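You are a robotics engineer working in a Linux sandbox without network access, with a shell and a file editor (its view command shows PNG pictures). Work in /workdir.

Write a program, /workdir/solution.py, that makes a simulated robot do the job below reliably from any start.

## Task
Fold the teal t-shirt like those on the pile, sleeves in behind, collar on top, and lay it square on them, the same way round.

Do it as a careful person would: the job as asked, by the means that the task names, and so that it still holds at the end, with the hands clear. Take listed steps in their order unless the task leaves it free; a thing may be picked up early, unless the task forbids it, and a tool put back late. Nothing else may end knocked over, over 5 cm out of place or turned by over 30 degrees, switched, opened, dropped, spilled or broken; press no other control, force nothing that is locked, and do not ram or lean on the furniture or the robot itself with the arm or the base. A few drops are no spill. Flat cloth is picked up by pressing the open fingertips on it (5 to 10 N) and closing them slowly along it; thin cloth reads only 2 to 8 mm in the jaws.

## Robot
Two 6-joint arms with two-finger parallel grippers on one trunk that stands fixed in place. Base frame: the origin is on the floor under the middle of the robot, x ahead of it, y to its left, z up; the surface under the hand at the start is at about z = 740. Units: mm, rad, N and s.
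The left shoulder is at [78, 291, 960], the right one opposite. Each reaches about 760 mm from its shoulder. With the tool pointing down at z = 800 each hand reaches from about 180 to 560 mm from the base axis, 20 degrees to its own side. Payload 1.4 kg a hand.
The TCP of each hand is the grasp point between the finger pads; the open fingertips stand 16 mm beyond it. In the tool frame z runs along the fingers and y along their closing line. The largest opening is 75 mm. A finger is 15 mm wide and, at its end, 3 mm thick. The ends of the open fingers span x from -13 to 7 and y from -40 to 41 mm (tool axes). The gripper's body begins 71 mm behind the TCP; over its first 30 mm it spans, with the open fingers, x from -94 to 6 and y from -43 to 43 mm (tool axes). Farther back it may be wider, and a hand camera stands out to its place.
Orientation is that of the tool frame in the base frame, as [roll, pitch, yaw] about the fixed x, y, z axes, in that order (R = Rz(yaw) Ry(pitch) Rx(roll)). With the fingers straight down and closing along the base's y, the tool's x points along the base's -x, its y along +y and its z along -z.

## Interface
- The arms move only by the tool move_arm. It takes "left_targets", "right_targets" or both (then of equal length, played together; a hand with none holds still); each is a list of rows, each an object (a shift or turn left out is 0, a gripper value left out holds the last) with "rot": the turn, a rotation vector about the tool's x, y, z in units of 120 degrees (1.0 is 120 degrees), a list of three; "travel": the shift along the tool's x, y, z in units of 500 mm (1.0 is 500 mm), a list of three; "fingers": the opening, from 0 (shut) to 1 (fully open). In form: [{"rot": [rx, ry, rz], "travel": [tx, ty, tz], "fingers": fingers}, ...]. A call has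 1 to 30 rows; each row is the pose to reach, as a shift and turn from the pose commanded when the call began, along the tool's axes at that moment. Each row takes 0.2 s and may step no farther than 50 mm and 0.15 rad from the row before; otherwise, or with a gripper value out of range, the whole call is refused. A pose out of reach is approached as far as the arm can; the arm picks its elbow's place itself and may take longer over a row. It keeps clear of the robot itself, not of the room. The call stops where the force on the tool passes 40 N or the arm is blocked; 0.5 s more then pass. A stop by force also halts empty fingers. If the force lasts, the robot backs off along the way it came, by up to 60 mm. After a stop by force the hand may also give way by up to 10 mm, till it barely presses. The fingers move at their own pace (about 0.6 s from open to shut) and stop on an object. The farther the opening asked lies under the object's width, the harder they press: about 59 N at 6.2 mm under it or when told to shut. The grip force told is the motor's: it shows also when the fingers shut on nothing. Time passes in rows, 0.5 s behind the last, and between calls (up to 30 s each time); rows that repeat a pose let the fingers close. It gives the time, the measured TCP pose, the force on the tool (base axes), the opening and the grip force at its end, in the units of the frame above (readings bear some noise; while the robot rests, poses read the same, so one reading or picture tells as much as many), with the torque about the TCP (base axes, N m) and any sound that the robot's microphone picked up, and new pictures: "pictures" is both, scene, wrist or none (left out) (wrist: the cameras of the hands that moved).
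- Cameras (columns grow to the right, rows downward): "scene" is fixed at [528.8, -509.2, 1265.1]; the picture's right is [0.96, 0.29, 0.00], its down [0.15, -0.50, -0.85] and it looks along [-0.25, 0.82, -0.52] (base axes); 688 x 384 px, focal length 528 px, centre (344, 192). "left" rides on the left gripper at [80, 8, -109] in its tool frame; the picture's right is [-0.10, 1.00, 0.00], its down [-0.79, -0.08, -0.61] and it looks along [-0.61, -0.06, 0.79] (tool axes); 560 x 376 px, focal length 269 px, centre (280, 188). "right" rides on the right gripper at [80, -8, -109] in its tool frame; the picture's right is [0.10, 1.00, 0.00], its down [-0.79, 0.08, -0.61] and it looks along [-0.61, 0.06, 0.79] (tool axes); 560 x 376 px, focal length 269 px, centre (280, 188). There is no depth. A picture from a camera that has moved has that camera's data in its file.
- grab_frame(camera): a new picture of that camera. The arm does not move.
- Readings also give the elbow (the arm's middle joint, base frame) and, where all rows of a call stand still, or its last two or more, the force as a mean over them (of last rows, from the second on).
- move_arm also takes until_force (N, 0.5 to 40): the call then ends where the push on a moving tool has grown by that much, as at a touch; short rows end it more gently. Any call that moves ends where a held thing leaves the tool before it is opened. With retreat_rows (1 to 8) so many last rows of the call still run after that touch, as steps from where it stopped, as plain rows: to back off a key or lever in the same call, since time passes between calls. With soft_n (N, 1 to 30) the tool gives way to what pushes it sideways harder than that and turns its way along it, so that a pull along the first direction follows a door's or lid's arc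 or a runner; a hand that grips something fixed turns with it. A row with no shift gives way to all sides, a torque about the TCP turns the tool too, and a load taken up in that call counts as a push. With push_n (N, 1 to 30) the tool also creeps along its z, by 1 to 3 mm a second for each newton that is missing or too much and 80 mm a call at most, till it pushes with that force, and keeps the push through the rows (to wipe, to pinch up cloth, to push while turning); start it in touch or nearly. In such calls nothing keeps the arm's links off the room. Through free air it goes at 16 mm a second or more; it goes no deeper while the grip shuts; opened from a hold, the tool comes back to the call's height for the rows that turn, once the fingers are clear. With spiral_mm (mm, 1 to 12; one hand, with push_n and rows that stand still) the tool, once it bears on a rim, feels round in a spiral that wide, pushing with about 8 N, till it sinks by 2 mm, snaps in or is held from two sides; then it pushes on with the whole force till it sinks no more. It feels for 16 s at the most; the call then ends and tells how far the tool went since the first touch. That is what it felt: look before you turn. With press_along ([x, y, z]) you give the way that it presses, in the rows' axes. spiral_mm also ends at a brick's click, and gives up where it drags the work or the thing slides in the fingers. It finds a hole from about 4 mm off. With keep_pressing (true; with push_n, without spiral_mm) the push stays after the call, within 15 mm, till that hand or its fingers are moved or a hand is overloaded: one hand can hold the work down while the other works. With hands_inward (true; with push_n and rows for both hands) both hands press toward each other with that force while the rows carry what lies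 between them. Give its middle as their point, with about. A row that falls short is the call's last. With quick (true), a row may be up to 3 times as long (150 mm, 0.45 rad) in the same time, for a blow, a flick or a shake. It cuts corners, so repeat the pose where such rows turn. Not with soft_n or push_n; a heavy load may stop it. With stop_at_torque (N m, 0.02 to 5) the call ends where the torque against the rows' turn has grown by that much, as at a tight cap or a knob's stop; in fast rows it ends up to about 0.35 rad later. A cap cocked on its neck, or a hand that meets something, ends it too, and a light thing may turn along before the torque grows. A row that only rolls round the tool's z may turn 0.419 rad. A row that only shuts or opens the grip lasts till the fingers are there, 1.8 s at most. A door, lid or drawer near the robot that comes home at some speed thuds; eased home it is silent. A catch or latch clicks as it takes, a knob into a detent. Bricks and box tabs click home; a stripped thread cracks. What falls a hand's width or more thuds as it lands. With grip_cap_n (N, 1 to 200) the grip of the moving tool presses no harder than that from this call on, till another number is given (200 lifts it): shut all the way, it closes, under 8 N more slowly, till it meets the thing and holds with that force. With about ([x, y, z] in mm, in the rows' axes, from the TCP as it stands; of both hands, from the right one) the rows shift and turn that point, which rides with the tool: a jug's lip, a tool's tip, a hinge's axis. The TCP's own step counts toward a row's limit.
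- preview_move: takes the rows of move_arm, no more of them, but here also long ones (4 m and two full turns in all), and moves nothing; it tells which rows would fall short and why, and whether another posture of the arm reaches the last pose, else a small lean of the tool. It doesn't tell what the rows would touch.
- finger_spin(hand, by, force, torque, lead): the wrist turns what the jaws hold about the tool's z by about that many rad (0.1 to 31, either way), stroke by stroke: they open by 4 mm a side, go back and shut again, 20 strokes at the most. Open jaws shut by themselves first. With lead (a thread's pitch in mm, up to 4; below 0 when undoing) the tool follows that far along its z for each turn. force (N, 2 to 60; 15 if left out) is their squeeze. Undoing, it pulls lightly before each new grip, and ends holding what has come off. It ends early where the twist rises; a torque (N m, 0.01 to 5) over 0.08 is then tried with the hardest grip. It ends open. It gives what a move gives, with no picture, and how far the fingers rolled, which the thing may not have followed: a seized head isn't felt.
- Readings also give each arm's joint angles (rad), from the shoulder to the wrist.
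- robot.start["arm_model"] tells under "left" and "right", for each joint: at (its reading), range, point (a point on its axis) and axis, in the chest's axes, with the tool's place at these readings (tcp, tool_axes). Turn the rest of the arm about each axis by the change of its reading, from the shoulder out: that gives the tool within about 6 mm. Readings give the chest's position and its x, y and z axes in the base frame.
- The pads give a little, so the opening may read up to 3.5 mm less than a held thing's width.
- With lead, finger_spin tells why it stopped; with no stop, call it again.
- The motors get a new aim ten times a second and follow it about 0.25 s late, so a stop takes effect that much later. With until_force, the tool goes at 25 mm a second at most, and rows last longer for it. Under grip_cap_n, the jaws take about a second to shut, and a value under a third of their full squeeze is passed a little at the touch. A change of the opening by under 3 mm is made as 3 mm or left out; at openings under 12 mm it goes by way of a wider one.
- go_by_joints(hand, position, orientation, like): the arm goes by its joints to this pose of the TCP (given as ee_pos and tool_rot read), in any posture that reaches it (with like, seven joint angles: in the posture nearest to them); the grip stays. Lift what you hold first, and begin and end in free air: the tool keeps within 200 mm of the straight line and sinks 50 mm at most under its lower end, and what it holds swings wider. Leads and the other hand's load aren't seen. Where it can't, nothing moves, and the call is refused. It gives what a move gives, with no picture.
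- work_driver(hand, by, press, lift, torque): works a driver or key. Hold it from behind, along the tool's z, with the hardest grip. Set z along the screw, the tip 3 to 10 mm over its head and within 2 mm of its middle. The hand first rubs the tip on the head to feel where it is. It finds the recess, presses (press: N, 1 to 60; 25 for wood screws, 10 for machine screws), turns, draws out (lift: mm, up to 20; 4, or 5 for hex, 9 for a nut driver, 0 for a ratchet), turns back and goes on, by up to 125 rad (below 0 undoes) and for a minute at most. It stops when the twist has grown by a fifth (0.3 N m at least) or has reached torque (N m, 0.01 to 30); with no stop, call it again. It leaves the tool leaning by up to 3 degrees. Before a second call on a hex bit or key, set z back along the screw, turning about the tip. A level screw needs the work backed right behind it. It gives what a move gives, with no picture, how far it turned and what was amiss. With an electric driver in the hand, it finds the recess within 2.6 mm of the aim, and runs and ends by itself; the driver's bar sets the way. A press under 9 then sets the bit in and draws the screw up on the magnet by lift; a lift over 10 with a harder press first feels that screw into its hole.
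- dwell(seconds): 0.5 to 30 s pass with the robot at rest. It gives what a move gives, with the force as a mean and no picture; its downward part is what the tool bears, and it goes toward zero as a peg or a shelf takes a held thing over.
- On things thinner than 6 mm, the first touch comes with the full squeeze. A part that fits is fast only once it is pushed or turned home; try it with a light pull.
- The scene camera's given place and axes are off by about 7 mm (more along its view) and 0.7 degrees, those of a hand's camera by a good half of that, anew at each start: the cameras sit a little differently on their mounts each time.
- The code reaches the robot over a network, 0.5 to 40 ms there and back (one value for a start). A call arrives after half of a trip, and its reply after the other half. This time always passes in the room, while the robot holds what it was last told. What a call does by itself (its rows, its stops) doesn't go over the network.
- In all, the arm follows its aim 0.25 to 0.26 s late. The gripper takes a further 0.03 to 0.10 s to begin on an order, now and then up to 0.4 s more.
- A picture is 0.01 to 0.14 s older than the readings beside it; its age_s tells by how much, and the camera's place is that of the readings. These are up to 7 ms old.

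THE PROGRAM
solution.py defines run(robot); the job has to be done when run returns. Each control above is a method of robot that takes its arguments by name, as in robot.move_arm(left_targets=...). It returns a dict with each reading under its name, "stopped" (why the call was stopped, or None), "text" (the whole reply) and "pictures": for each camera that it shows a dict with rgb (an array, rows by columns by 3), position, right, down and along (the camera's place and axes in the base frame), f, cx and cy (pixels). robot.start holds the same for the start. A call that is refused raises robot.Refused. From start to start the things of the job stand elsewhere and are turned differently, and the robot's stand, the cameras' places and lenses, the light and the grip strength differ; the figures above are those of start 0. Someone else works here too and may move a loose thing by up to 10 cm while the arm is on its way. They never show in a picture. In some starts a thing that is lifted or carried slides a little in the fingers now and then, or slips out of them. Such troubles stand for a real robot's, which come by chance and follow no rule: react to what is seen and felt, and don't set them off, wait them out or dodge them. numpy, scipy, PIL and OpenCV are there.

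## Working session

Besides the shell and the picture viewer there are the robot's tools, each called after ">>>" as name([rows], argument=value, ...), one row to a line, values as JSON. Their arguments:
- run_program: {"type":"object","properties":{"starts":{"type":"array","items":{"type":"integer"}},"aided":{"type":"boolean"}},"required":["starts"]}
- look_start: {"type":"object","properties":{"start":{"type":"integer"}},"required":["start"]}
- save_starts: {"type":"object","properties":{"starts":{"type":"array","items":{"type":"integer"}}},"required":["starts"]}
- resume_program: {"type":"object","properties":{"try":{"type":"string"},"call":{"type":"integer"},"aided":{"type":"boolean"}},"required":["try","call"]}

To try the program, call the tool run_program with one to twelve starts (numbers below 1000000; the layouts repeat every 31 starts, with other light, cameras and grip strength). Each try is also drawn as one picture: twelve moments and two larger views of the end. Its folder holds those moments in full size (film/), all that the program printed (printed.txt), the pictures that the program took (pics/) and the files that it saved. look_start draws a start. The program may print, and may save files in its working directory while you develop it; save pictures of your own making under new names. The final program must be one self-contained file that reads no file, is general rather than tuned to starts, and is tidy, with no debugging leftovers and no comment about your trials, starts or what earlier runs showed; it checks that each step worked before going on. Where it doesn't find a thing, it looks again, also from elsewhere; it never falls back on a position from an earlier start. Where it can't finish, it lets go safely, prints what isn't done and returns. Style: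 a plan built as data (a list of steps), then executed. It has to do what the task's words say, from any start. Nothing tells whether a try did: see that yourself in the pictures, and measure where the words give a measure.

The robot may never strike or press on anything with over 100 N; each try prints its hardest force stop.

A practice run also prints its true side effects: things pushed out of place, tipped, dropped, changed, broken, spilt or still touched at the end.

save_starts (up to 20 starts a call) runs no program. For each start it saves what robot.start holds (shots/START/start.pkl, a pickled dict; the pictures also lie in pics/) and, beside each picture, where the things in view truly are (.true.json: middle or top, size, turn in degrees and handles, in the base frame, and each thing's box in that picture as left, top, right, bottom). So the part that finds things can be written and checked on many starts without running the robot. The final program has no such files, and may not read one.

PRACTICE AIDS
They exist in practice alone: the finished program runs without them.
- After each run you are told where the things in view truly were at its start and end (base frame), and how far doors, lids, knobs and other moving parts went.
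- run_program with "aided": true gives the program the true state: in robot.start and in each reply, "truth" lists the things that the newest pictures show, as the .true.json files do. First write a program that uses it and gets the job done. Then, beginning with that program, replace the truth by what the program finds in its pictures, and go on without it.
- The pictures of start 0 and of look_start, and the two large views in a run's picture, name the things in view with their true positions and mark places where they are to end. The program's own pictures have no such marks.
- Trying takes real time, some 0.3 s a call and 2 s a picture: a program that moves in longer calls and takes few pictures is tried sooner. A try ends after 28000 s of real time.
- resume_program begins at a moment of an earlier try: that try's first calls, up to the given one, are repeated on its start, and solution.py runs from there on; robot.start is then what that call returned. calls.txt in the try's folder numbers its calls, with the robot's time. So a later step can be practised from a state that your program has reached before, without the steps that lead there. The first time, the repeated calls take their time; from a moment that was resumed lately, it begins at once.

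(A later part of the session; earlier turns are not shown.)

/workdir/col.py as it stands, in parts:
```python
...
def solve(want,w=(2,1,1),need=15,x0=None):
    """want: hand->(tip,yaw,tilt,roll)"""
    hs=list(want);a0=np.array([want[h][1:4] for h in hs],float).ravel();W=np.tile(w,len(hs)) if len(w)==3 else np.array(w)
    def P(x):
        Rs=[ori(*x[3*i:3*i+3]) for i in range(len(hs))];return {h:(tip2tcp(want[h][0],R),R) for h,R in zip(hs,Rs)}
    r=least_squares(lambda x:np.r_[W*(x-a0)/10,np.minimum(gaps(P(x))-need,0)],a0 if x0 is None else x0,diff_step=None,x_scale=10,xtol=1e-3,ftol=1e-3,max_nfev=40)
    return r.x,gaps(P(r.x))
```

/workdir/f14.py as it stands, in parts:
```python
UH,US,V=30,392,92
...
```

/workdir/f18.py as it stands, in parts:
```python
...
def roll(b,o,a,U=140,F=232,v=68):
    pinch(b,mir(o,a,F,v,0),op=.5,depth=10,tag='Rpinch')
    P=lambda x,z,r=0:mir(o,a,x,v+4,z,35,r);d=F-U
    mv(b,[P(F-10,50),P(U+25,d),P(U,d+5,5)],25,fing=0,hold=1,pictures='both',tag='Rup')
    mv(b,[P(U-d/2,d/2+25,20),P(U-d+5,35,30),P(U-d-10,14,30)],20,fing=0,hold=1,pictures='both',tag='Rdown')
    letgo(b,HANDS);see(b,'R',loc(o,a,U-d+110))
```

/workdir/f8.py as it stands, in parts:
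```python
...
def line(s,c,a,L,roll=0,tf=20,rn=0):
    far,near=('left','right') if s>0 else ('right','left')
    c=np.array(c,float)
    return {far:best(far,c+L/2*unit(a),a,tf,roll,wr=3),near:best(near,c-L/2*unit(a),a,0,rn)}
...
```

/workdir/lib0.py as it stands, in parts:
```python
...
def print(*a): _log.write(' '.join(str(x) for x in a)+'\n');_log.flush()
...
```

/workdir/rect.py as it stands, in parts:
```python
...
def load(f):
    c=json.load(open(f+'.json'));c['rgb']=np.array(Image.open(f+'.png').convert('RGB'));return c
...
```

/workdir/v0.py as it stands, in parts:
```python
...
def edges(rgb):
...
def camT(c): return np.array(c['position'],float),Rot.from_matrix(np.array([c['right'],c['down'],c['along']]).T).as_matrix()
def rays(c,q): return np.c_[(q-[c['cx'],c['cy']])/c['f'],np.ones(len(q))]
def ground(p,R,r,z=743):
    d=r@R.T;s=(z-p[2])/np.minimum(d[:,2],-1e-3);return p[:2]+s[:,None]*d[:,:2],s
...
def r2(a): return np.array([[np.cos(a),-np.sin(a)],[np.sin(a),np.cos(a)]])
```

View /workdir/pics/m.png

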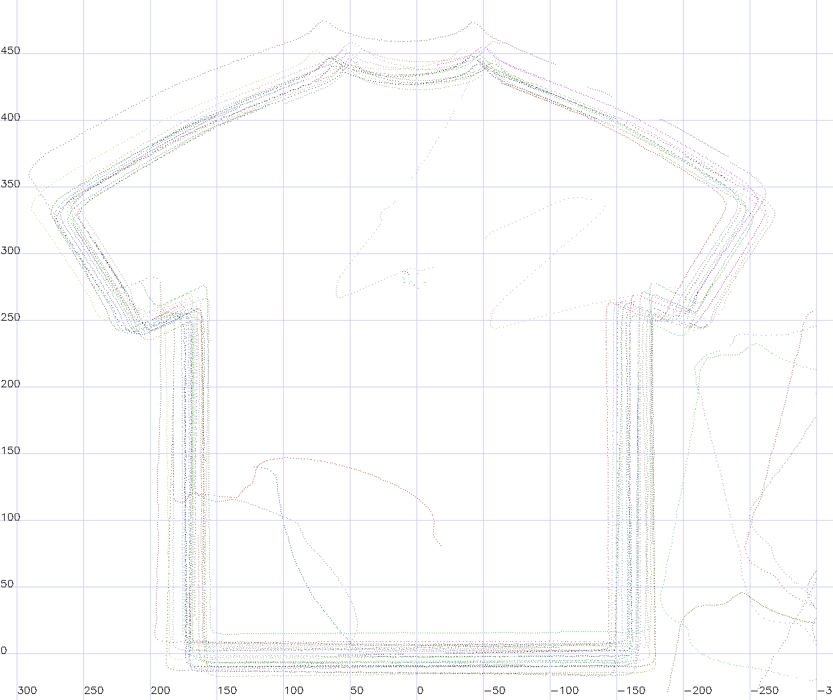

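```bash
cd /workdir && cat >> v0.py <<'E'
HALF=np.array([(0,0),(0,166.5),(130,166.5),(262,166.5),(246,208),(335,256),(375,195),(405,135),(430,75),(447,55),(438,35),(434,0)],float)
def full(H): return np.vstack([H,H[-2:0:-1]*[1,-1]])
def sdist(U,poly):
    A=poly;E=np.roll(poly,-1,0)-A;L=(E*E).sum(1);D=U[:,None]-A;t=np.clip((D*E).sum(2)/L,0,1);V=D-t[...,None]*E
    k=(V*V).sum(2).argmin(1);i=np.arange(len(U));N=np.c_[-E[:,1],E[:,0]]/np.sqrt(L)[:,None]
    v=V[i,k];return np.linalg.norm(v,axis=1)*np.sign((v*N[k]).sum(1)),N[k],k,t[i,k]
def fitcam(c,o,a,poly,r=None,sp=12,x0=None):
    p,R=camT(c)
    if r is None: r=rays(c,edges(c['rgb'])[0])[::2]
    def U(x): 
        P,s=ground(p+x[:3],Rot.from_rotvec(np.radians(x[3:])).as_matrix()@R,r);return (P-o)@r2(a),s
    x=np.zeros(6) if x0 is None else x0
    for sc in (40,15,5,2) if x0 is None else (2,):
        u,s=U(x);d=sdist(u,poly)[0];ok=(abs(d)<max(3*sc,8))&(s<900)
        if ok.sum()<30: return None
        w=(300/s[ok])**1.5
        def f(x):
            d=sdist(U(x)[0][ok],poly)[0]*w;return np.r_[d/np.sqrt(1+(d/sc)**2)*(1/sc*2)*.25,x[:3]/sp,x[3:]/5]
        res=least_squares(f,x,max_nfev=25);x=res.x
    u,s=U(x);d=sdist(u,poly)[0];ok=(abs(d)<8)&(s<900)
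    return x,u[ok],s[ok],np.sqrt(np.diag(np.linalg.inv(res.jac.T@res.jac))),r
E
cat > v1.py <<'E'
from v0 import *
S={s:pickle.load(open(f'runs/034_start{s}/data.pkl','rb')) for s in (0,8,10,11,15,20)}
H=HALF.copy();F={}
for it in range(3):
    Us=[];W=[]
    for s,d in S.items():
        t=d['shirt'];c=np.array(t['own_corners'])[:,:2];o=(c[0]+c[1])/2;v=(c[2]+c[3])/2-o;a=np.arctan2(v[1],v[0]);w=c[3]-c[2];a=(a+np.arctan2(w[1],w[0])-np.pi/2)/2;d['oa']=o,a
        for i,x in enumerate(d['D']):
            for h in('left','right'):
                old=F.get((s,i,h));f=fitcam(x['pictures'][h],o,a,full(H),*( (old[4],12,old[0]) if old else ()))
                if f: F[s,i,h]=f;Us.append(f[1][::3]);W.append((300/f[2][::3])**1.5)
    U=np.vstack(Us);W=np.concatenate(W);U[:,1]=abs(U[:,1])
    def g(z):
        h=H+z.reshape(-1,2);h[[0,-1],1]=0;return np.r_[sdist(U,full(h))[0]*W,z*.5,(h[1]-[0,166.4])*300,(h[-1,0]-434)*300]
    r=least_squares(g,np.zeros(H.size),loss='soft_l1');H=H+r.x.reshape(-1,2);H[[0,-1],1]=0;print(H.round(1).tolist(),np.std(r.fun))
pickle.dump((H,F,{s:d['oa'] for s,d in S.items()}),open('fit1.pkl','wb'))
for s in (0,10):
  for h in('left','right'):
    print(s,h)
    for i,x in enumerate(S[s]['D']):
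        if (s,i,h) in F: f=F[s,i,h];print('%-6s'%x['tag'],f[0].round(1),'+-',f[3].round(1),len(f[1]),np.round(np.degrees(x[h+'_joint angles'])[[0,1,3,4,5,6]]).astype(int))
E
time python3 v1.py | cut -c1-170 | head -62
```

```text
[[-0.0, 0.0], [-0.0, 166.4], [129.4, 166.4], [261.0, 166.2], [245.8, 203.7], [335.2, 259.6], [373.0, 198.0], [398.2, 151.1], [435.1, 62.8], [444.3, 55.4], [430.1, 12.2], 
[[-0.0, 0.0], [-0.0, 166.4], [129.0, 166.2], [260.7, 165.9], [245.5, 203.2], [335.3, 260.0], [364.8, 212.9], [397.1, 154.3], [434.4, 63.6], [443.1, 55.8], [428.8, 9.6], [
[[-0.1, 0.0], [-0.0, 166.4], [129.3, 166.0], [260.7, 165.7], [245.4, 203.1], [335.2, 260.1], [359.1, 223.4], [396.6, 156.0], [433.9, 64.3], [442.6, 55.9], [428.2, 8.7], [
0 left
start  [ 3.2  3.5  2.  -1.8  1.   0.7] +- [2.3 2.2 2.9 0.3 0.4 0.2] 397 [26  7 95 78 90 26]
v0     [ 0.6  3.2  0.5 -1.3  1.1 -0.3] +- [2.3 3.  2.1 0.3 0.3 0.3] 295 [ 28  -4 106  56  89   4]
v1     [ 0.9  3.  -0.2 -1.3  1.1 -0. ] +- [1.6 2.2 1.4 0.2 0.2 0.2] 361 [27 13 95 56 85 -8]
v2     [-2.6 -5.6 -0.3 -0.7  1.   0.2] +- [9.  6.5 4.8 0.8 0.5 0.7] 218 [ 26  33  68  60  96 -30]
v3     [ 2.9  4.1 -2.5 -1.4  1.6  0.6] +- [2.3 2.5 1.4 0.3 0.3 0.2] 385 [ 36  27  66  81  99 -12]
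v4     [-0.2  1.3 -3.1 -1.4  0.9 -0. ] +- [2.5 1.5 1.7 0.2 0.3 0.3] 316 [ 19  -2 108  52  82 -43]
rep    [ 0.7  3.8  0.4 -1.4  1.1 -0.1] +- [2.3 3.  2.  0.3 0.3 0.3] 296 [ 27  -5 107  55  89   3]
v5     [ 0.4 -4.3 -0.6 -0.7  1.   0.3] +- [5.4 6.6 2.9 0.6 0.5 0.5] 251 [ 25  21  64  83  77 -33]
v6     [-2.2 -2.3  0.2 -0.6  1.1  0.3] +- [9.2 8.1 5.2 0.9 0.7 0.7] 205 [ 29  42  42  78 100 -31]
v7     [ 3.1 -3.9 -2.9 -0.7  1.3  0.1] +- [5.5 3.8 2.4 0.5 0.5 0.4] 254 [ 23  44  43  76  81 -47]
v8     [ 1.9  3.6 -0.9 -1.4  1.2  0.3] +- [2.7 3.3 2.3 0.3 0.3 0.3] 332 [ 28   4  89  72  84 -12]
v9     [-2.1 -7.2  0.7 -0.5  1.1  0.6] +- [6.9 6.8 2.9 0.8 0.5 0.6] 228 [27 49 41 76 96 -9]
rep    [ 0.7  4.1  0.3 -1.4  1.1 -0. ] +- [2.3 3.  2.1 0.3 0.3 0.3] 297 [ 27  -5 106  55  89   3]
v10    [ 1.1 -5.1 -2.3 -0.9  1.   0.7] +- [4.3 4.2 2.2 0.5 0.4 0.3] 272 [ 18  35  55  83  79 -47]
v11    [-1.1  3.5 -8.9 -2.1  0.7  0.1] +- [4.2 1.4 2.  0.3 0.4 0.3] 338 [ 12  26  63  71  82 -58]
v12    [ 1.8  4.1 -1.1 -1.6  0.9  0.4] +- [2.5 2.9 2.2 0.3 0.3 0.3] 319 [ 19  10  86  70  76 -13]
v13    [ 0.6  2.8  0.5 -1.   1.6  0.2] +- [2.  3.5 1.8 0.3 0.3 0.3] 321 [ 45   1  98  62 108   9]
A170   [-1.9 -2.6 -3.4 -0.5  0.5 -0.1] +- [6.7 9.4 6.7 1.2 1.1 1.3] 198 [21 53 43 52 98 20]
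A70    [-0.1 -1.8 -1.4 -0.8  0.5  0.1] +- [4.9 8.2 4.7 1.  0.7 1.6] 275 [21 64 43 48 98 19]
mid    [ 1.4  1.6 -0.9 -1.8  0.9  0.3] +- [3.7 2.6 3.7 0.4 0.7 0.2] 264 [12 45 43 83 92 12]
B170   [ 7.9  3.1  3.2 -0.7  1.5  0.9] +- [1.9 2.9 1.2 0.4 0.3 0.2] 372 [51 43 59 82 83 51]
B70    [ 6.2  7.   3.7 -1.   1.3  0.8] +- [1.5 3.3 0.6 0.5 0.3 0.2] 374 [52 46 76 61 83 51]
mid    [ 5.2  1.5  3.5 -1.5  1.2  0.7] +- [2.8 2.7 2.  0.4 0.3 0.2] 308 [22 32 66 83 90 22]
M170   [ 4.6 -4.9  0.1 -0.3  1.2 -0.2] +- [4.5 3.3 1.6 0.3 0.4 0.4] 254 [ 24  25  89  50  58 -62]
M70    [ 5.4 -9.1  0.8 -0.2  0.8 -0.8] +- [3.9 2.6 1.2 0.2 0.3 0.4] 236 [ 24  32 100  31  58 -62]
rep    [ 0.9  3.7  0.2 -1.4  1.1 -0.1] +- [2.2 2.9 2.  0.3 0.3 0.3] 298 [ 28  -4 107  55  89   3]
0 right
start  [ 7.2 -2.1  3.5 -1.7  2.2  1.4] +- [1.4 2.1 1.6 0.3 0.2 0.2] 469 [31 16 85 78 90 31]
v0     [ 6.  -3.9 -3.3 -1.3  2.5  1.4] +- [2.6 2.5 1.8 0.3 0.3 0.2] 369 [ 25  40  44  82  88 -28]
v1     [ 8.9 -2.2 -2.2 -1.3  2.3  1.6] +- [2.2 1.8 1.5 0.3 0.3 0.3] 312 [ 24  35  58  84  73 -41]
v2     [ 7.  -3.3 -2.5 -1.2  2.3  1.5] +- [3.  2.7 2.  0.3 0.3 0.3] 294 [ 23  30  58  83  70 -33]
v3     [ 3.3  4.4 -1.2 -2.   2.1  1.1] +- [4.1 4.5 2.3 0.5 0.4 0.4] 281 [ 23  38  49  83  74 -49]
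v4     [ 2.9  2.8 -2.2 -2.2  1.9  1. ] +- [5.1 6.2 2.9 0.6 0.5 0.4] 264 [ 25  22  61  84  78 -48]
rep    [ 6.2 -4.1 -3.4 -1.3  2.6  1.4] +- [2.7 2.5 1.8 0.3 0.3 0.2] 368 [ 25  41  43  83  88 -29]
v5     [ 4.3 -0.9 -4.2 -1.2  2.3  1.3] +- [2.2 1.2 1.5 0.2 0.3 0.3] 347 [ 16  12  93  61  70 -53]
v6     [-0.   3.6 -0.8 -2.5  2.   0.8] +- [8.9 6.4 4.4 0.8 0.6 0.7] 223 [ 27  39  42  79  92 -37]
v7     [ 5.8 -5.2 -2.2 -1.1  2.5  1.5] +- [2.1 2.1 1.6 0.3 0.3 0.2] 302 [ 27  47  42  82  91 -17]
v8     [ 3.   0.4 -4.8 -1.9  2.4  1. ] +- [5.  3.4 2.6 0.5 0.4 0.4] 264 [ 26  44  42  76  89 -47]
v9     [ 8.1 -5.6 -2.  -1.4  2.5  1.1] +- [3.  3.  2.  0.4 0.3 0.3] 329 [ 28  35  49  84  89 -14]
rep    [ 5.9 -3.9 -3.8 -1.3  2.6  1.4] +- [2.7 2.6 1.8 0.4 0.3 0.2] 367 [ 25  42  41  84  88 -28]
v10    [ 6.5 -6.8  0.7 -1.8  2.3  1.3] +- [2.  1.9 1.8 0.3 0.2 0.2] 317 [30 17 86 65 87 -4]
v11    [ 5.  -3.7  3.9 -2.4  2.6  1.1] +- [3.1 2.3 2.1 0.3 0.4 0.3] 264 [ 33  23  79  63 104   9]
v12    [ 4.  -3.2 -1.9 -1.6  2.2  1.3] +- [2.4 2.  1.7 0.3 0.2 0.2] 321 [23 19 85 53 79 -9]
v13    [ 6.1 -2.6 -1.7 -1.2  2.4  1.3] +- [2.3 2.  1.6 0.3 0.3 0.2] 358 [ 21  41  48  83  73 -27]
A170   [ 6.3  0.8 -1.6 -2.9  0.7  1.2] +- [3.1 6.6 2.9 1.  0.6 0.2] 298 [51 43 59 82 83 51]
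A70    [ 8.7 -4.2  0.7 -2.5  1.3  1.3] +- [0.4 0.9 0.5 0.1 0.1 0.1] 410 [52 46 76 62 83 51]
mid    [ 6.2 -0.4  3.5 -1.2  2.6  1.4] +- [3.3 1.9 2.1 0.3 0.4 0.2] 317 [21 32 65 83 90 21]
B170   [-2.7  3.  -7.4 -2.2  1.6  0.7] +- [7.8 8.5 7.4 1.2 1.  1.2] 207 [21 54 41 53 98 20]
B70    [-4.8 -3.4 -7.  -1.5  1.   1.5] +- [1.8 3.8 2.8 0.4 0.6 0.6] 262 [21 64 43 47 98 20]
mid    [-0.1  0.1 -4.8 -0.8  2.1  1.5] +- [4.9 2.2 6.1 0.3 0.9 0.4] 224 [13 45 44 83 92 12]
M170   [ 5.3  2.6 -1.5 -2.3  1.8  1. ] +- [3.6 2.7 1.4 0.3 0.3 0.4] 264 [ 23  25  89  50  59 -62]
M70    [ 7.6  3.6 -0.1 -2.3  1.7  1.4] +- [3.1 2.1 1.5 0.3 0.2 0.4] 240 [ 23  32 100  31  59 -62]
rep    [ 6.4 -4.7 -3.3 -1.3  2.6  1.3] +- [2.6 2.5 1.8 0.3 0.3 0.2] 367 [ 25  40  43  83  88 -29]
10 left
start  [-2.5  2.9 -2.9 -2.5 -1.7 -0.7] +- [3.4 1.8 2.6 0.3 0.4 0.2] 281 [ 3 16 93 72 90  3]
v0     [-4.1  0.8 -3.1 -2.1 -1.6 -1.5] +- [2.4 3.1 1.9 0.3 0.2 0.3] 305 [ 20 -14 114  58  86  -3]
v1     [-3.9  2.  -4.5 -2.4 -1.4 -1.1] +- [1.6 2.2 1.3 0.2 0.2 0.2] 357 [ 21   3 107  55  83 -14]
v2     [-5.6 -4.4 -4.5 -1.6 -1.2 -1.2] +- [9.2 7.  4.5 0.8 0.6 0.8] 218 [ 21  22  85  55  94 -33]
real	3m3.664s
user	3m5.123s
sys	0m11.460s
```

```bash
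cd /workdir && python3 - <<'E'
from v0 import *
from PIL import Image
H,F,OA=pickle.load(open('fit1.pkl','rb'));print(H.round(1).tolist())
im=np.zeros((960,1100),'f4')
for k,f in F.items():
    U=f[1][f[2]<380];i=(900-(U[:,0]-230)*4).astype(int);j=(20+abs(U[:,1])*4).astype(int);ok=(i>=0)&(i<960)&(j<1100);np.add.at(im,(i[ok],j[ok]),1)
im=np.dstack([255-np.clip(im*90,0,255).astype('u1')]*3).copy()
for u in range(230,451,10): cv2.line(im,(0,900-(u-230)*4),(1100,900-(u-230)*4),(200,200,255) if u%50 else (120,120,255),1);cv2.putText(im,str(u),(0,900-(u-230)*4),0,.35,(0,0,0))
for v in range(0,271,10): cv2.line(im,(20+4*v,0),(20+4*v,960),(200,200,255) if v%50 else (120,120,255),1);cv2.putText(im,str(v),(10+4*v,950),0,.35,(0,0,0))
for u,v in H: cv2.circle(im,(int(20+4*v),int(900-(u-230)*4)),3,(255,0,0),-1)
Image.fromarray(im).save('pics/m.png')
E
```

```text
[[-0.1, 0.0], [-0.0, 166.4], [129.3, 166.0], [260.7, 165.7], [245.4, 203.1], [335.2, 260.1], [359.1, 223.4], [396.6, 156.0], [433.9, 64.3], [442.6, 55.9], [428.2, 8.7], [434.0, 0.0]]
```

View /workdir/pics/m.png

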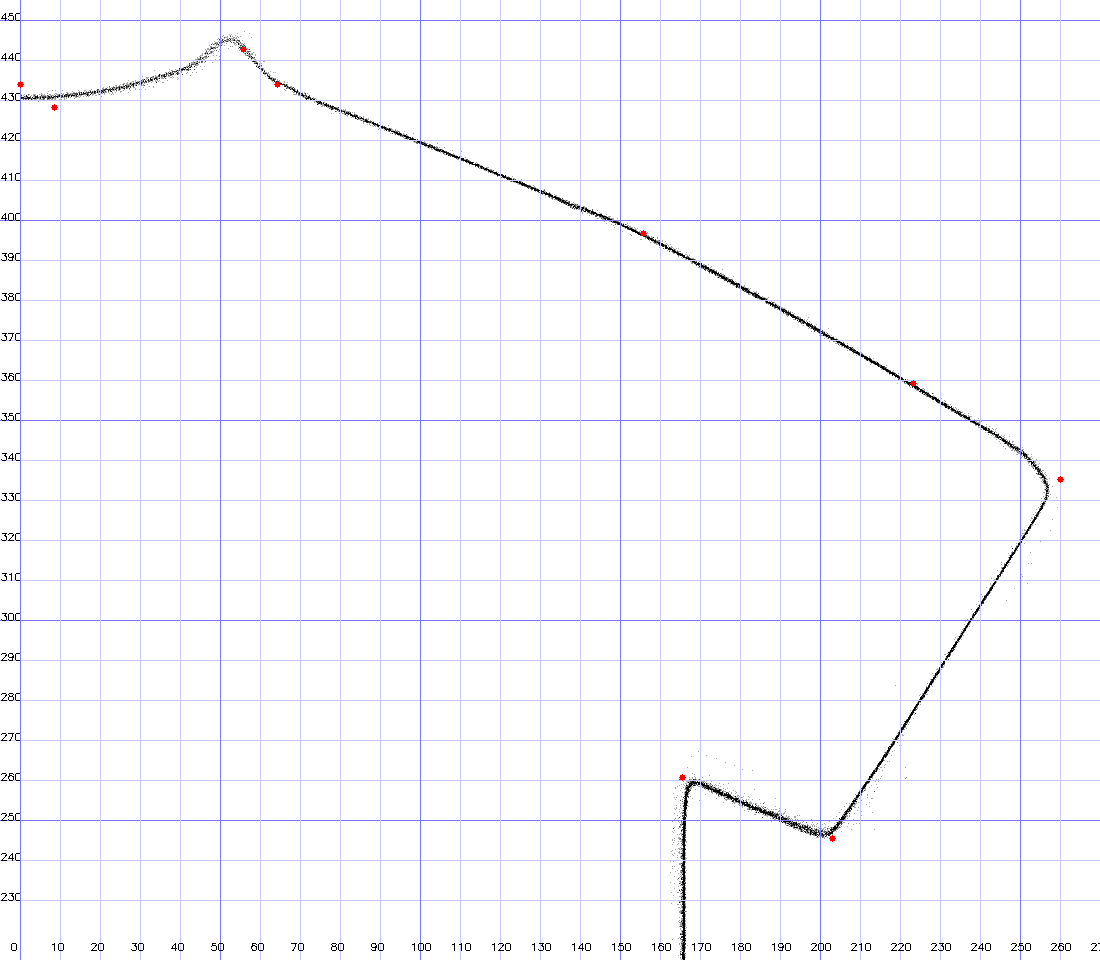

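```bash
cd /workdir && cat > v2.py <<'E'
from v0 import *
H=np.array([(0,0),(0,166.2),(260.5,165.8),(245.3,203),(333,259.3),(343,250),(398.5,152),(433,66),(446,53),(437.5,41),(432,20),(430.5,0)],float)
S={s:pickle.load(open(f'runs/034_start{s}/data.pkl','rb')) for s in (0,8,10,11,15,20)}
_,F,OA=pickle.load(open('fit1.pkl','rb'));H[:,0]*=1.008;poly=full(H);I={}
for (s,i,h),f in F.items():
    c=S[s]['D'][i]['pictures'][h];o,a=OA[s];p,R=camT(c);x=f[0].copy();r=f[4]
    for it in range(4):
        R1=Rot.from_rotvec(np.radians(x[3:])).as_matrix()@R;P,sc=ground(p+x[:3],R1,r);U=(P-o)@r2(a);d,N,_,_=sdist(U,poly);n=N@r2(a).T;D=r@R1.T
        m=np.c_[n,-(n*D[:,:2]).sum(1)/D[:,2]];J=np.c_[m,np.radians(np.cross(sc[:,None]*D,m)),-N*U/100,-n,np.radians(N[:,0]*U[:,1]-N[:,1]*U[:,0])]
        sg=np.hypot(.5*np.linalg.norm(m,axis=1)*sc/269,.6)*3;w=1/(sg**2*(1+(3*d/sg)**2/4))*(abs(d)<10)
        A=J.T@(J*w[:,None]);g=J.T@(w*d);x0=np.r_[x,np.zeros(5)];bvec=A@x0-g
        x=np.linalg.solve(A[:6,:6]+np.diag([1/144]*3+[1/25]*3),bvec[:6])
    I[s,i,h]=(A,bvec,x)
pickle.dump(I,open('fit2.pkl','wb'))
E
cat > v3.py <<'E'
from v0 import *
S={s:pickle.load(open(f'runs/034_start{s}/data.pkl','rb')) for s in (0,8,10,11,15,20)}
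I=pickle.load(open('fit2.pkl','rb'))
def chain(m,q):
    R=np.eye(3);t=np.zeros(3);out=[]
    for i in (0,1,3,4,5,6):
        a=np.array(m['axis'][i]);a=a/np.linalg.norm(a);p=np.array(m['point'][i]);out.append((R@a,R@p+t+[0,0,960]))
        Ri=Rot.from_rotvec(a*(q[i]-m['at'][i])).as_matrix();t=t+R@(p-Ri@p);R=R@Ri
    return out
def basis(s,i,h):
    x=S[s]['D'][i];p=np.array(x['pictures'][h]['position']);tcp=np.array(x[h+'_ee_pos']);R=Rot.from_euler('xyz',x[h+'_tool_rot']).as_matrix();ch=chain(S[s]['model'][h],x[h+'_joint angles'])
    rot=lambda w,c:np.r_[np.radians(np.cross(w,p-c)),w];tr=lambda v:np.r_[v,0,0,0];E=np.eye(3)
    B={'joint':([rot(*c) for c in ch],2),'mt':([tr(v) for v in R.T],4),'mr':([rot(v,p) for v in R.T],.5),'toolrot':([rot(v,tcp) for v in R.T],3),'worldrot':([rot(v,tcp) for v in E],3),
       'baserot':([rot(v,ch[0][1]) for v in E],2),'shift':([tr(v) for v in E],6),'jrot':([rot(c[0],tcp) for c in ch],2)}
    g=lambda c,pts:sum(np.cross(P-c[1],[0,0,-1.])@c[0] for P in pts)/300
    B['grav']=([rot(*ch[k])*g(ch[k],[tcp-100*R[:,2]]) for k in range(1,5)]+[rot(*ch[1])*g(ch[1],[ch[2][1]])],2)
    B['lin']=([rot(v,tcp)*(tcp[k]-[420,0,950][k])/200 for v in E for k in range(3)],1)
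    B['lint']=([tr(v)*(tcp[k]-[420,0,950][k])/200 for v in E for k in range(3)],4)
    return B
BS={k:basis(*k) for k in I}
def run(names,show=False):
    tot=0;n=0
    for s in S:
      for h in('left','right'):
        ks=[k for k in I if k[0]==s and k[2]==h];sg=np.concatenate([[BS[ks[0]][m][1]]*len(BS[ks[0]][m][0]) for m in names]+[[.5,.5,.7,.7,.1]]);A=np.diag(1/sg**2);b=np.zeros(len(sg));Ms=[]
        for k in ks:
            Bm=np.array([v for m in names for v in BS[k][m][0]]).T;M=np.zeros((11,len(sg)));M[:6,:-5]=Bm;M[6:,-5:]=np.eye(5);Ms.append(M);A+=M.T@I[k][0]@M;b+=M.T@I[k][1]
        z=np.linalg.solve(A,b);e=0
        for k,M in zip(ks,Ms):
            y=M@z;Ak,bk,x=I[k];g=(Ak@y-bk)[:6];e+=g@np.linalg.solve(Ak[:6,:6]+np.diag([.01]*3+[.04]*3),g)
        tot+=e;n+=len(ks)
        if show: print(s,h,'%.1f'%(e/len(ks)),z.round(1).tolist())
    print(names,'chi2/pic %.1f'%(tot/n))
if __name__=='__main__':
    for nm in (['joint'],['worldrot','shift'],['toolrot'],['baserot','shift'],['jrot','shift'],['joint','grav'],['joint','worldrot'],['joint','toolrot'],['joint','baserot','shift'],['joint','grav','baserot','shift'],['joint','grav','worldrot','shift'],['worldrot','shift','lin','lint'],['joint','grav','baserot','shift','worldrot','toolrot','lin','lint']):
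        run(nm+['mt','mr'])
E
time python3 v2.py && python3 v3.py
```

```text
['joint', 'mt', 'mr'] chi2/pic 116.4
['worldrot', 'shift', 'mt', 'mr'] chi2/pic 282.3
['toolrot', 'mt', 'mr'] chi2/pic 597.3
['baserot', 'shift', 'mt', 'mr'] chi2/pic 436.3
['jrot', 'shift', 'mt', 'mr'] chi2/pic 151.0
['joint', 'grav', 'mt', 'mr'] chi2/pic 97.7
['joint', 'worldrot', 'mt', 'mr'] chi2/pic 106.9
['joint', 'toolrot', 'mt', 'mr'] chi2/pic 115.8
['joint', 'baserot', 'shift', 'mt', 'mr'] chi2/pic 95.3
['joint', 'grav', 'baserot', 'shift', 'mt', 'mr'] chi2/pic 85.5
['joint', 'grav', 'worldrot', 'shift', 'mt', 'mr'] chi2/pic 86.5
['worldrot', 'shift', 'lin', 'lint', 'mt', 'mr'] chi2/pic 120.8
['joint', 'grav', 'baserot', 'shift', 'worldrot', 'toolrot', 'lin', 'lint', 'mt', 'mr'] chi2/pic 66.7
real	0m1.732s
user	0m1.721s
sys	0m0.186s
```

```bash
cd /workdir && cat > v4.py <<'E'
from v3 import *
def run(names,show=False):
    E=[]
    for s in S:
      for h in('left','right'):
        ks=[k for k in I if k[0]==s and k[2]==h];sg=np.concatenate([[BS[ks[0]][m][1]]*len(BS[ks[0]][m][0]) for m in names]+[[.5,.5,.7,.7,.1]]);Ms=[]
        for k in ks:
            Bm=np.array([v for m in names for v in BS[k][m][0]]).T;M=np.zeros((11,len(sg)));M[:6,:-5]=Bm;M[6:,-5:]=np.eye(5);Ms.append(M)
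        w=np.ones(len(ks))
        for it in range(12):
            A=np.diag(1/sg**2)+sum(x*M.T@I[k][0]@M for k,M,x in zip(ks,Ms,w));b=sum(x*M.T@I[k][1] for k,M,x in zip(ks,Ms,w));z=np.linalg.solve(A,b);e=[]
            for k,M in zip(ks,Ms):
                y=M@z;Ak,bk,x=I[k];g=(Ak@y-bk)[:6];e.append(g@np.linalg.solve(Ak[:6,:6]+np.diag([.01]*3+[.04]*3),g))
            e=np.array(e);w=1/(1+e/15)
        E+=e.tolist()
        if show: print(s,h,'%.1f'%np.median(e),z.round(1).tolist(),*([e.round().astype(int).tolist()] if show>1 else []))
    print(names,'chi2 pct',np.percentile(E,[25,50,75,90]).round(1))
for nm in (['joint'],['worldrot','shift'],['jrot','shift'],['joint','grav'],['joint','worldrot'],['joint','toolrot'],['joint','baserot','shift'],['joint','grav','baserot','shift'],['joint','grav','worldrot','shift'],['worldrot','shift','lin','lint'],['joint','grav','baserot','shift','worldrot','toolrot','lin','lint']):
    run(nm+['mt','mr'])
run(['joint','grav','mt','mr'],2)
E
python3 v4.py
```

```text
['joint', 'mt', 'mr'] chi2 pct [ 12.8  29.9  78.1 199.2]
['worldrot', 'shift', 'mt', 'mr'] chi2 pct [  20.8   65.   250.6 1251. ]
['jrot', 'shift', 'mt', 'mr'] chi2 pct [ 16.   38.9 103.  320.2]
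['joint', 'grav', 'mt', 'mr'] chi2 pct [ 10.1  27.3  64.9 136.2]
['joint', 'worldrot', 'mt', 'mr'] chi2 pct [ 10.1  22.3  60.1 135.7]
['joint', 'toolrot', 'mt', 'mr'] chi2 pct [ 12.7  30.   78.5 199.1]
['joint', 'baserot', 'shift', 'mt', 'mr'] chi2 pct [ 7.6 18.9 37.9 68.7]
['joint', 'grav', 'baserot', 'shift', 'mt', 'mr'] chi2 pct [ 7.1 15.2 31.1 54.9]
['joint', 'grav', 'worldrot', 'shift', 'mt', 'mr'] chi2 pct [ 6.2 12.6 29.9 52. ]
['worldrot', 'shift', 'lin', 'lint', 'mt', 'mr'] chi2 pct [  8.1  20.2  62.9 221.6]
['joint', 'grav', 'baserot', 'shift', 'worldrot', 'toolrot', 'lin', 'lint', 'mt', 'mr'] chi2 pct [ 4.   8.7 18.7 40. ]
0 left 30.1 [-0.9, -0.2, 0.1, -0.4, -1.6, -0.0, -0.7, 1.1, 0.4, 3.6, 1.3, 0.6, 0.3, -4.5, 0.1, 0.4, -0.1, 0.5, 0.8, -2.7, 0.2, 0.3] [15, 22, 18, 32, 73, 2, 4, 14, 32, 36, 10, 51, 24, 35, 26, 22, 60, 42, 55, 38, 3, 40, 90, 28, 153, 2]
0 right 23.5 [-0.2, 0.7, -2.2, 2.9, 0.7, -1.0, 1.2, 0.4, -0.8, 2.3, -1.8, 0.8, 0.4, -0.1, -0.3, 0.3, -0.2, 0.5, 0.9, -4.0, -0.9, -0.3] [25, 4, 67, 4, 22, 22, 11, 53, 6, 6, 38, 86, 16, 487, 166, 11, 16, 397, 835, 164, 18, 40, 127, 30, 10, 10]
8 left 55.6 [-0.6, -0.1, -1.1, 3.2, 0.7, 0.3, 1.9, -0.1, 1.0, 2.2, -2.2, 6.0, 3.0, -0.2, 0.3, 0.1, -0.2, -0.3, 0.3, -4.5, 1.4, 0.3] [25, 40, 42, 105, 252, 89, 9, 13, 8, 14, 20, 20, 39, 171, 663, 17, 313, 9967, 83, 431, 2752, 1729, 70, 33, 37, 87]
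8 right 41.7 [-0.8, 0.1, -1.7, 1.7, 0.1, -1.6, 0.3, 1.2, -0.6, 3.2, -0.3, 4.4, -3.4, -0.6, 0.2, 0.1, 0.0, 0.9, 1.2, -4.2, -1.1, -0.5] [6, 3, 7, 27, 24, 36, 172, 20, 72, 3, 9, 90, 4, 87, 76, 16, 15, 96, 292, 51, 65, 110, 46, 56, 57, 38]
10 left 26.2 [-0.4, -0.1, 0.4, -2.7, -2.0, -1.2, -1.2, 1.2, 0.1, 2.2, 2.0, 2.8, -2.6, -2.2, 0.1, 0.2, 0.2, -0.3, 0.1, 2.9, -1.2, -0.2] [91, 6, 56, 5, 21, 13, 4, 7, 9, 82, 3, 14, 37, 43, 53, 32, 18, 28, 43, 22, 6, 38, 24, 53, 158, 37]
10 right 16.5 [0.5, -0.6, -0.9, -0.3, 1.5, -0.7, -0.5, 1.4, 0.1, 2.5, 1.0, 0.8, -2.6, -2.6, -0.1, 0.0, -0.0, 0.9, 1.2, -1.5, -0.9, -0.1] [16, 4, 41, 16, 12, 11, 65, 26, 17, 3, 39, 28, 6, 37, 30, 3, 9, 116, 261, 16, 8, 17, 9, 63, 7, 20]
11 left 24.4 [0.4, 0.2, 0.6, -1.1, 1.4, -0.3, -1.0, 0.4, 1.0, 3.4, 1.5, -1.9, -2.1, -0.3, -0.3, 0.1, 0.0, 0.3, 0.7, -1.3, 1.3, 0.1] [42, 10, 9, 8, 113, 4, 15, 8, 30, 69, 22, 24, 25, 28, 46, 15, 137, 12, 17, 52, 17, 54, 103, 72, 193, 7]
11 right 32.8 [-0.8, -0.3, -0.5, 1.6, 0.0, 1.0, 0.2, 1.0, -0.6, 1.4, -0.0, 3.8, -3.1, -6.6, -0.5, 0.3, 0.1, 1.0, 1.3, -4.8, 0.4, -0.5] [58, 22, 9, 35, 16, 13, 73, 7, 18, 5, 28, 82, 15, 71, 35, 31, 4, 10, 94, 84, 81, 102, 52, 121, 171, 1]
15 left 30.1 [-0.6, 0.0, -0.5, 1.1, -0.2, -3.6, -0.3, 1.0, 0.4, 3.0, 0.5, 3.6, -1.1, 3.1, 0.1, -0.2, 0.3, 0.9, 0.7, -4.2, 1.4, 0.4] [31, 6, 10, 30, 45, 7, 6, 7, 63, 32, 5, 76, 30, 7, 11, 3, 43, 25, 48, 92, 32, 6, 94, 44, 79, 3]
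15 right 10.4 [1.4, -1.7, -0.5, -2.7, 2.3, 1.3, -0.8, 1.8, 0.6, 3.6, 2.1, 3.8, 1.5, 2.9, -0.5, -0.0, 0.0, 0.3, 0.5, 2.9, -1.5, 0.3] [17, 4, 9, 3, 16, 6, 12, 89, 5, 3, 11, 12, 2, 10, 22, 8, 2, 115, 3, 5, 11, 62, 33, 37, 3, 11]
20 left 99.9 [-0.2, 1.5, -1.9, 3.0, 2.2, 0.1, -0.5, 1.9, -0.0, 3.9, 0.1, -6.2, 4.7, 4.2, 0.3, 0.1, -0.1, 1.1, 1.4, -4.0, 0.5, 0.5] [666, 2, 41, 17, 257, 105, 3, 38, 80, 25, 101, 3708, 10770, 3, 34, 4, 599, 8386, 248, 382, 149, 600, 503, 17, 99, 2]
20 right 17.9 [-0.1, -1.1, -0.0, 0.4, 0.1, 1.2, 0.6, 0.4, 0.1, 3.5, -0.2, 1.4, -2.3, -1.4, -0.2, -0.1, -0.0, 0.2, 0.6, -3.3, -1.2, -0.2] [17, 18, 34, 15, 15, 38, 10, 62, 3, 106, 89, 55, 11, 66, 63, 13, 4, 40, 121, 41, 18, 8, 13, 19, 6, 8]
['joint', 'grav', 'mt', 'mr'] chi2 pct [ 10.1  27.3  64.9 136.2]
```

```bash
cd /workdir && ls
```

```text
col.py
coldata.pkl
colfit.py
colfit2.py
colfit3.py
dry.py
e10.py
e11.py
e12.py
e13.py
e14.py
e15.py
e16.py
e17.py
e18.py
e19.py
e2.py
e20.py
e21.py
e22.py
e23.py
e24.py
e3.py
e4.py
e5.py
e6.py
e7.py
e8.py
e9.py
f14.py
f16.py
f18.py
f5.py
f8.py
fit1.pkl
fit2.pkl
kin.py
lg.sh
lib0.py
lib1.py
log.txt
m2.py
mont.py
ov.py
pics
rect.py
runs
shots
solution.py
start0
t1.py
t2.py
top.py
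tp.sh
v0.py
v1.py
v2.py
v3.py
v4.py
```

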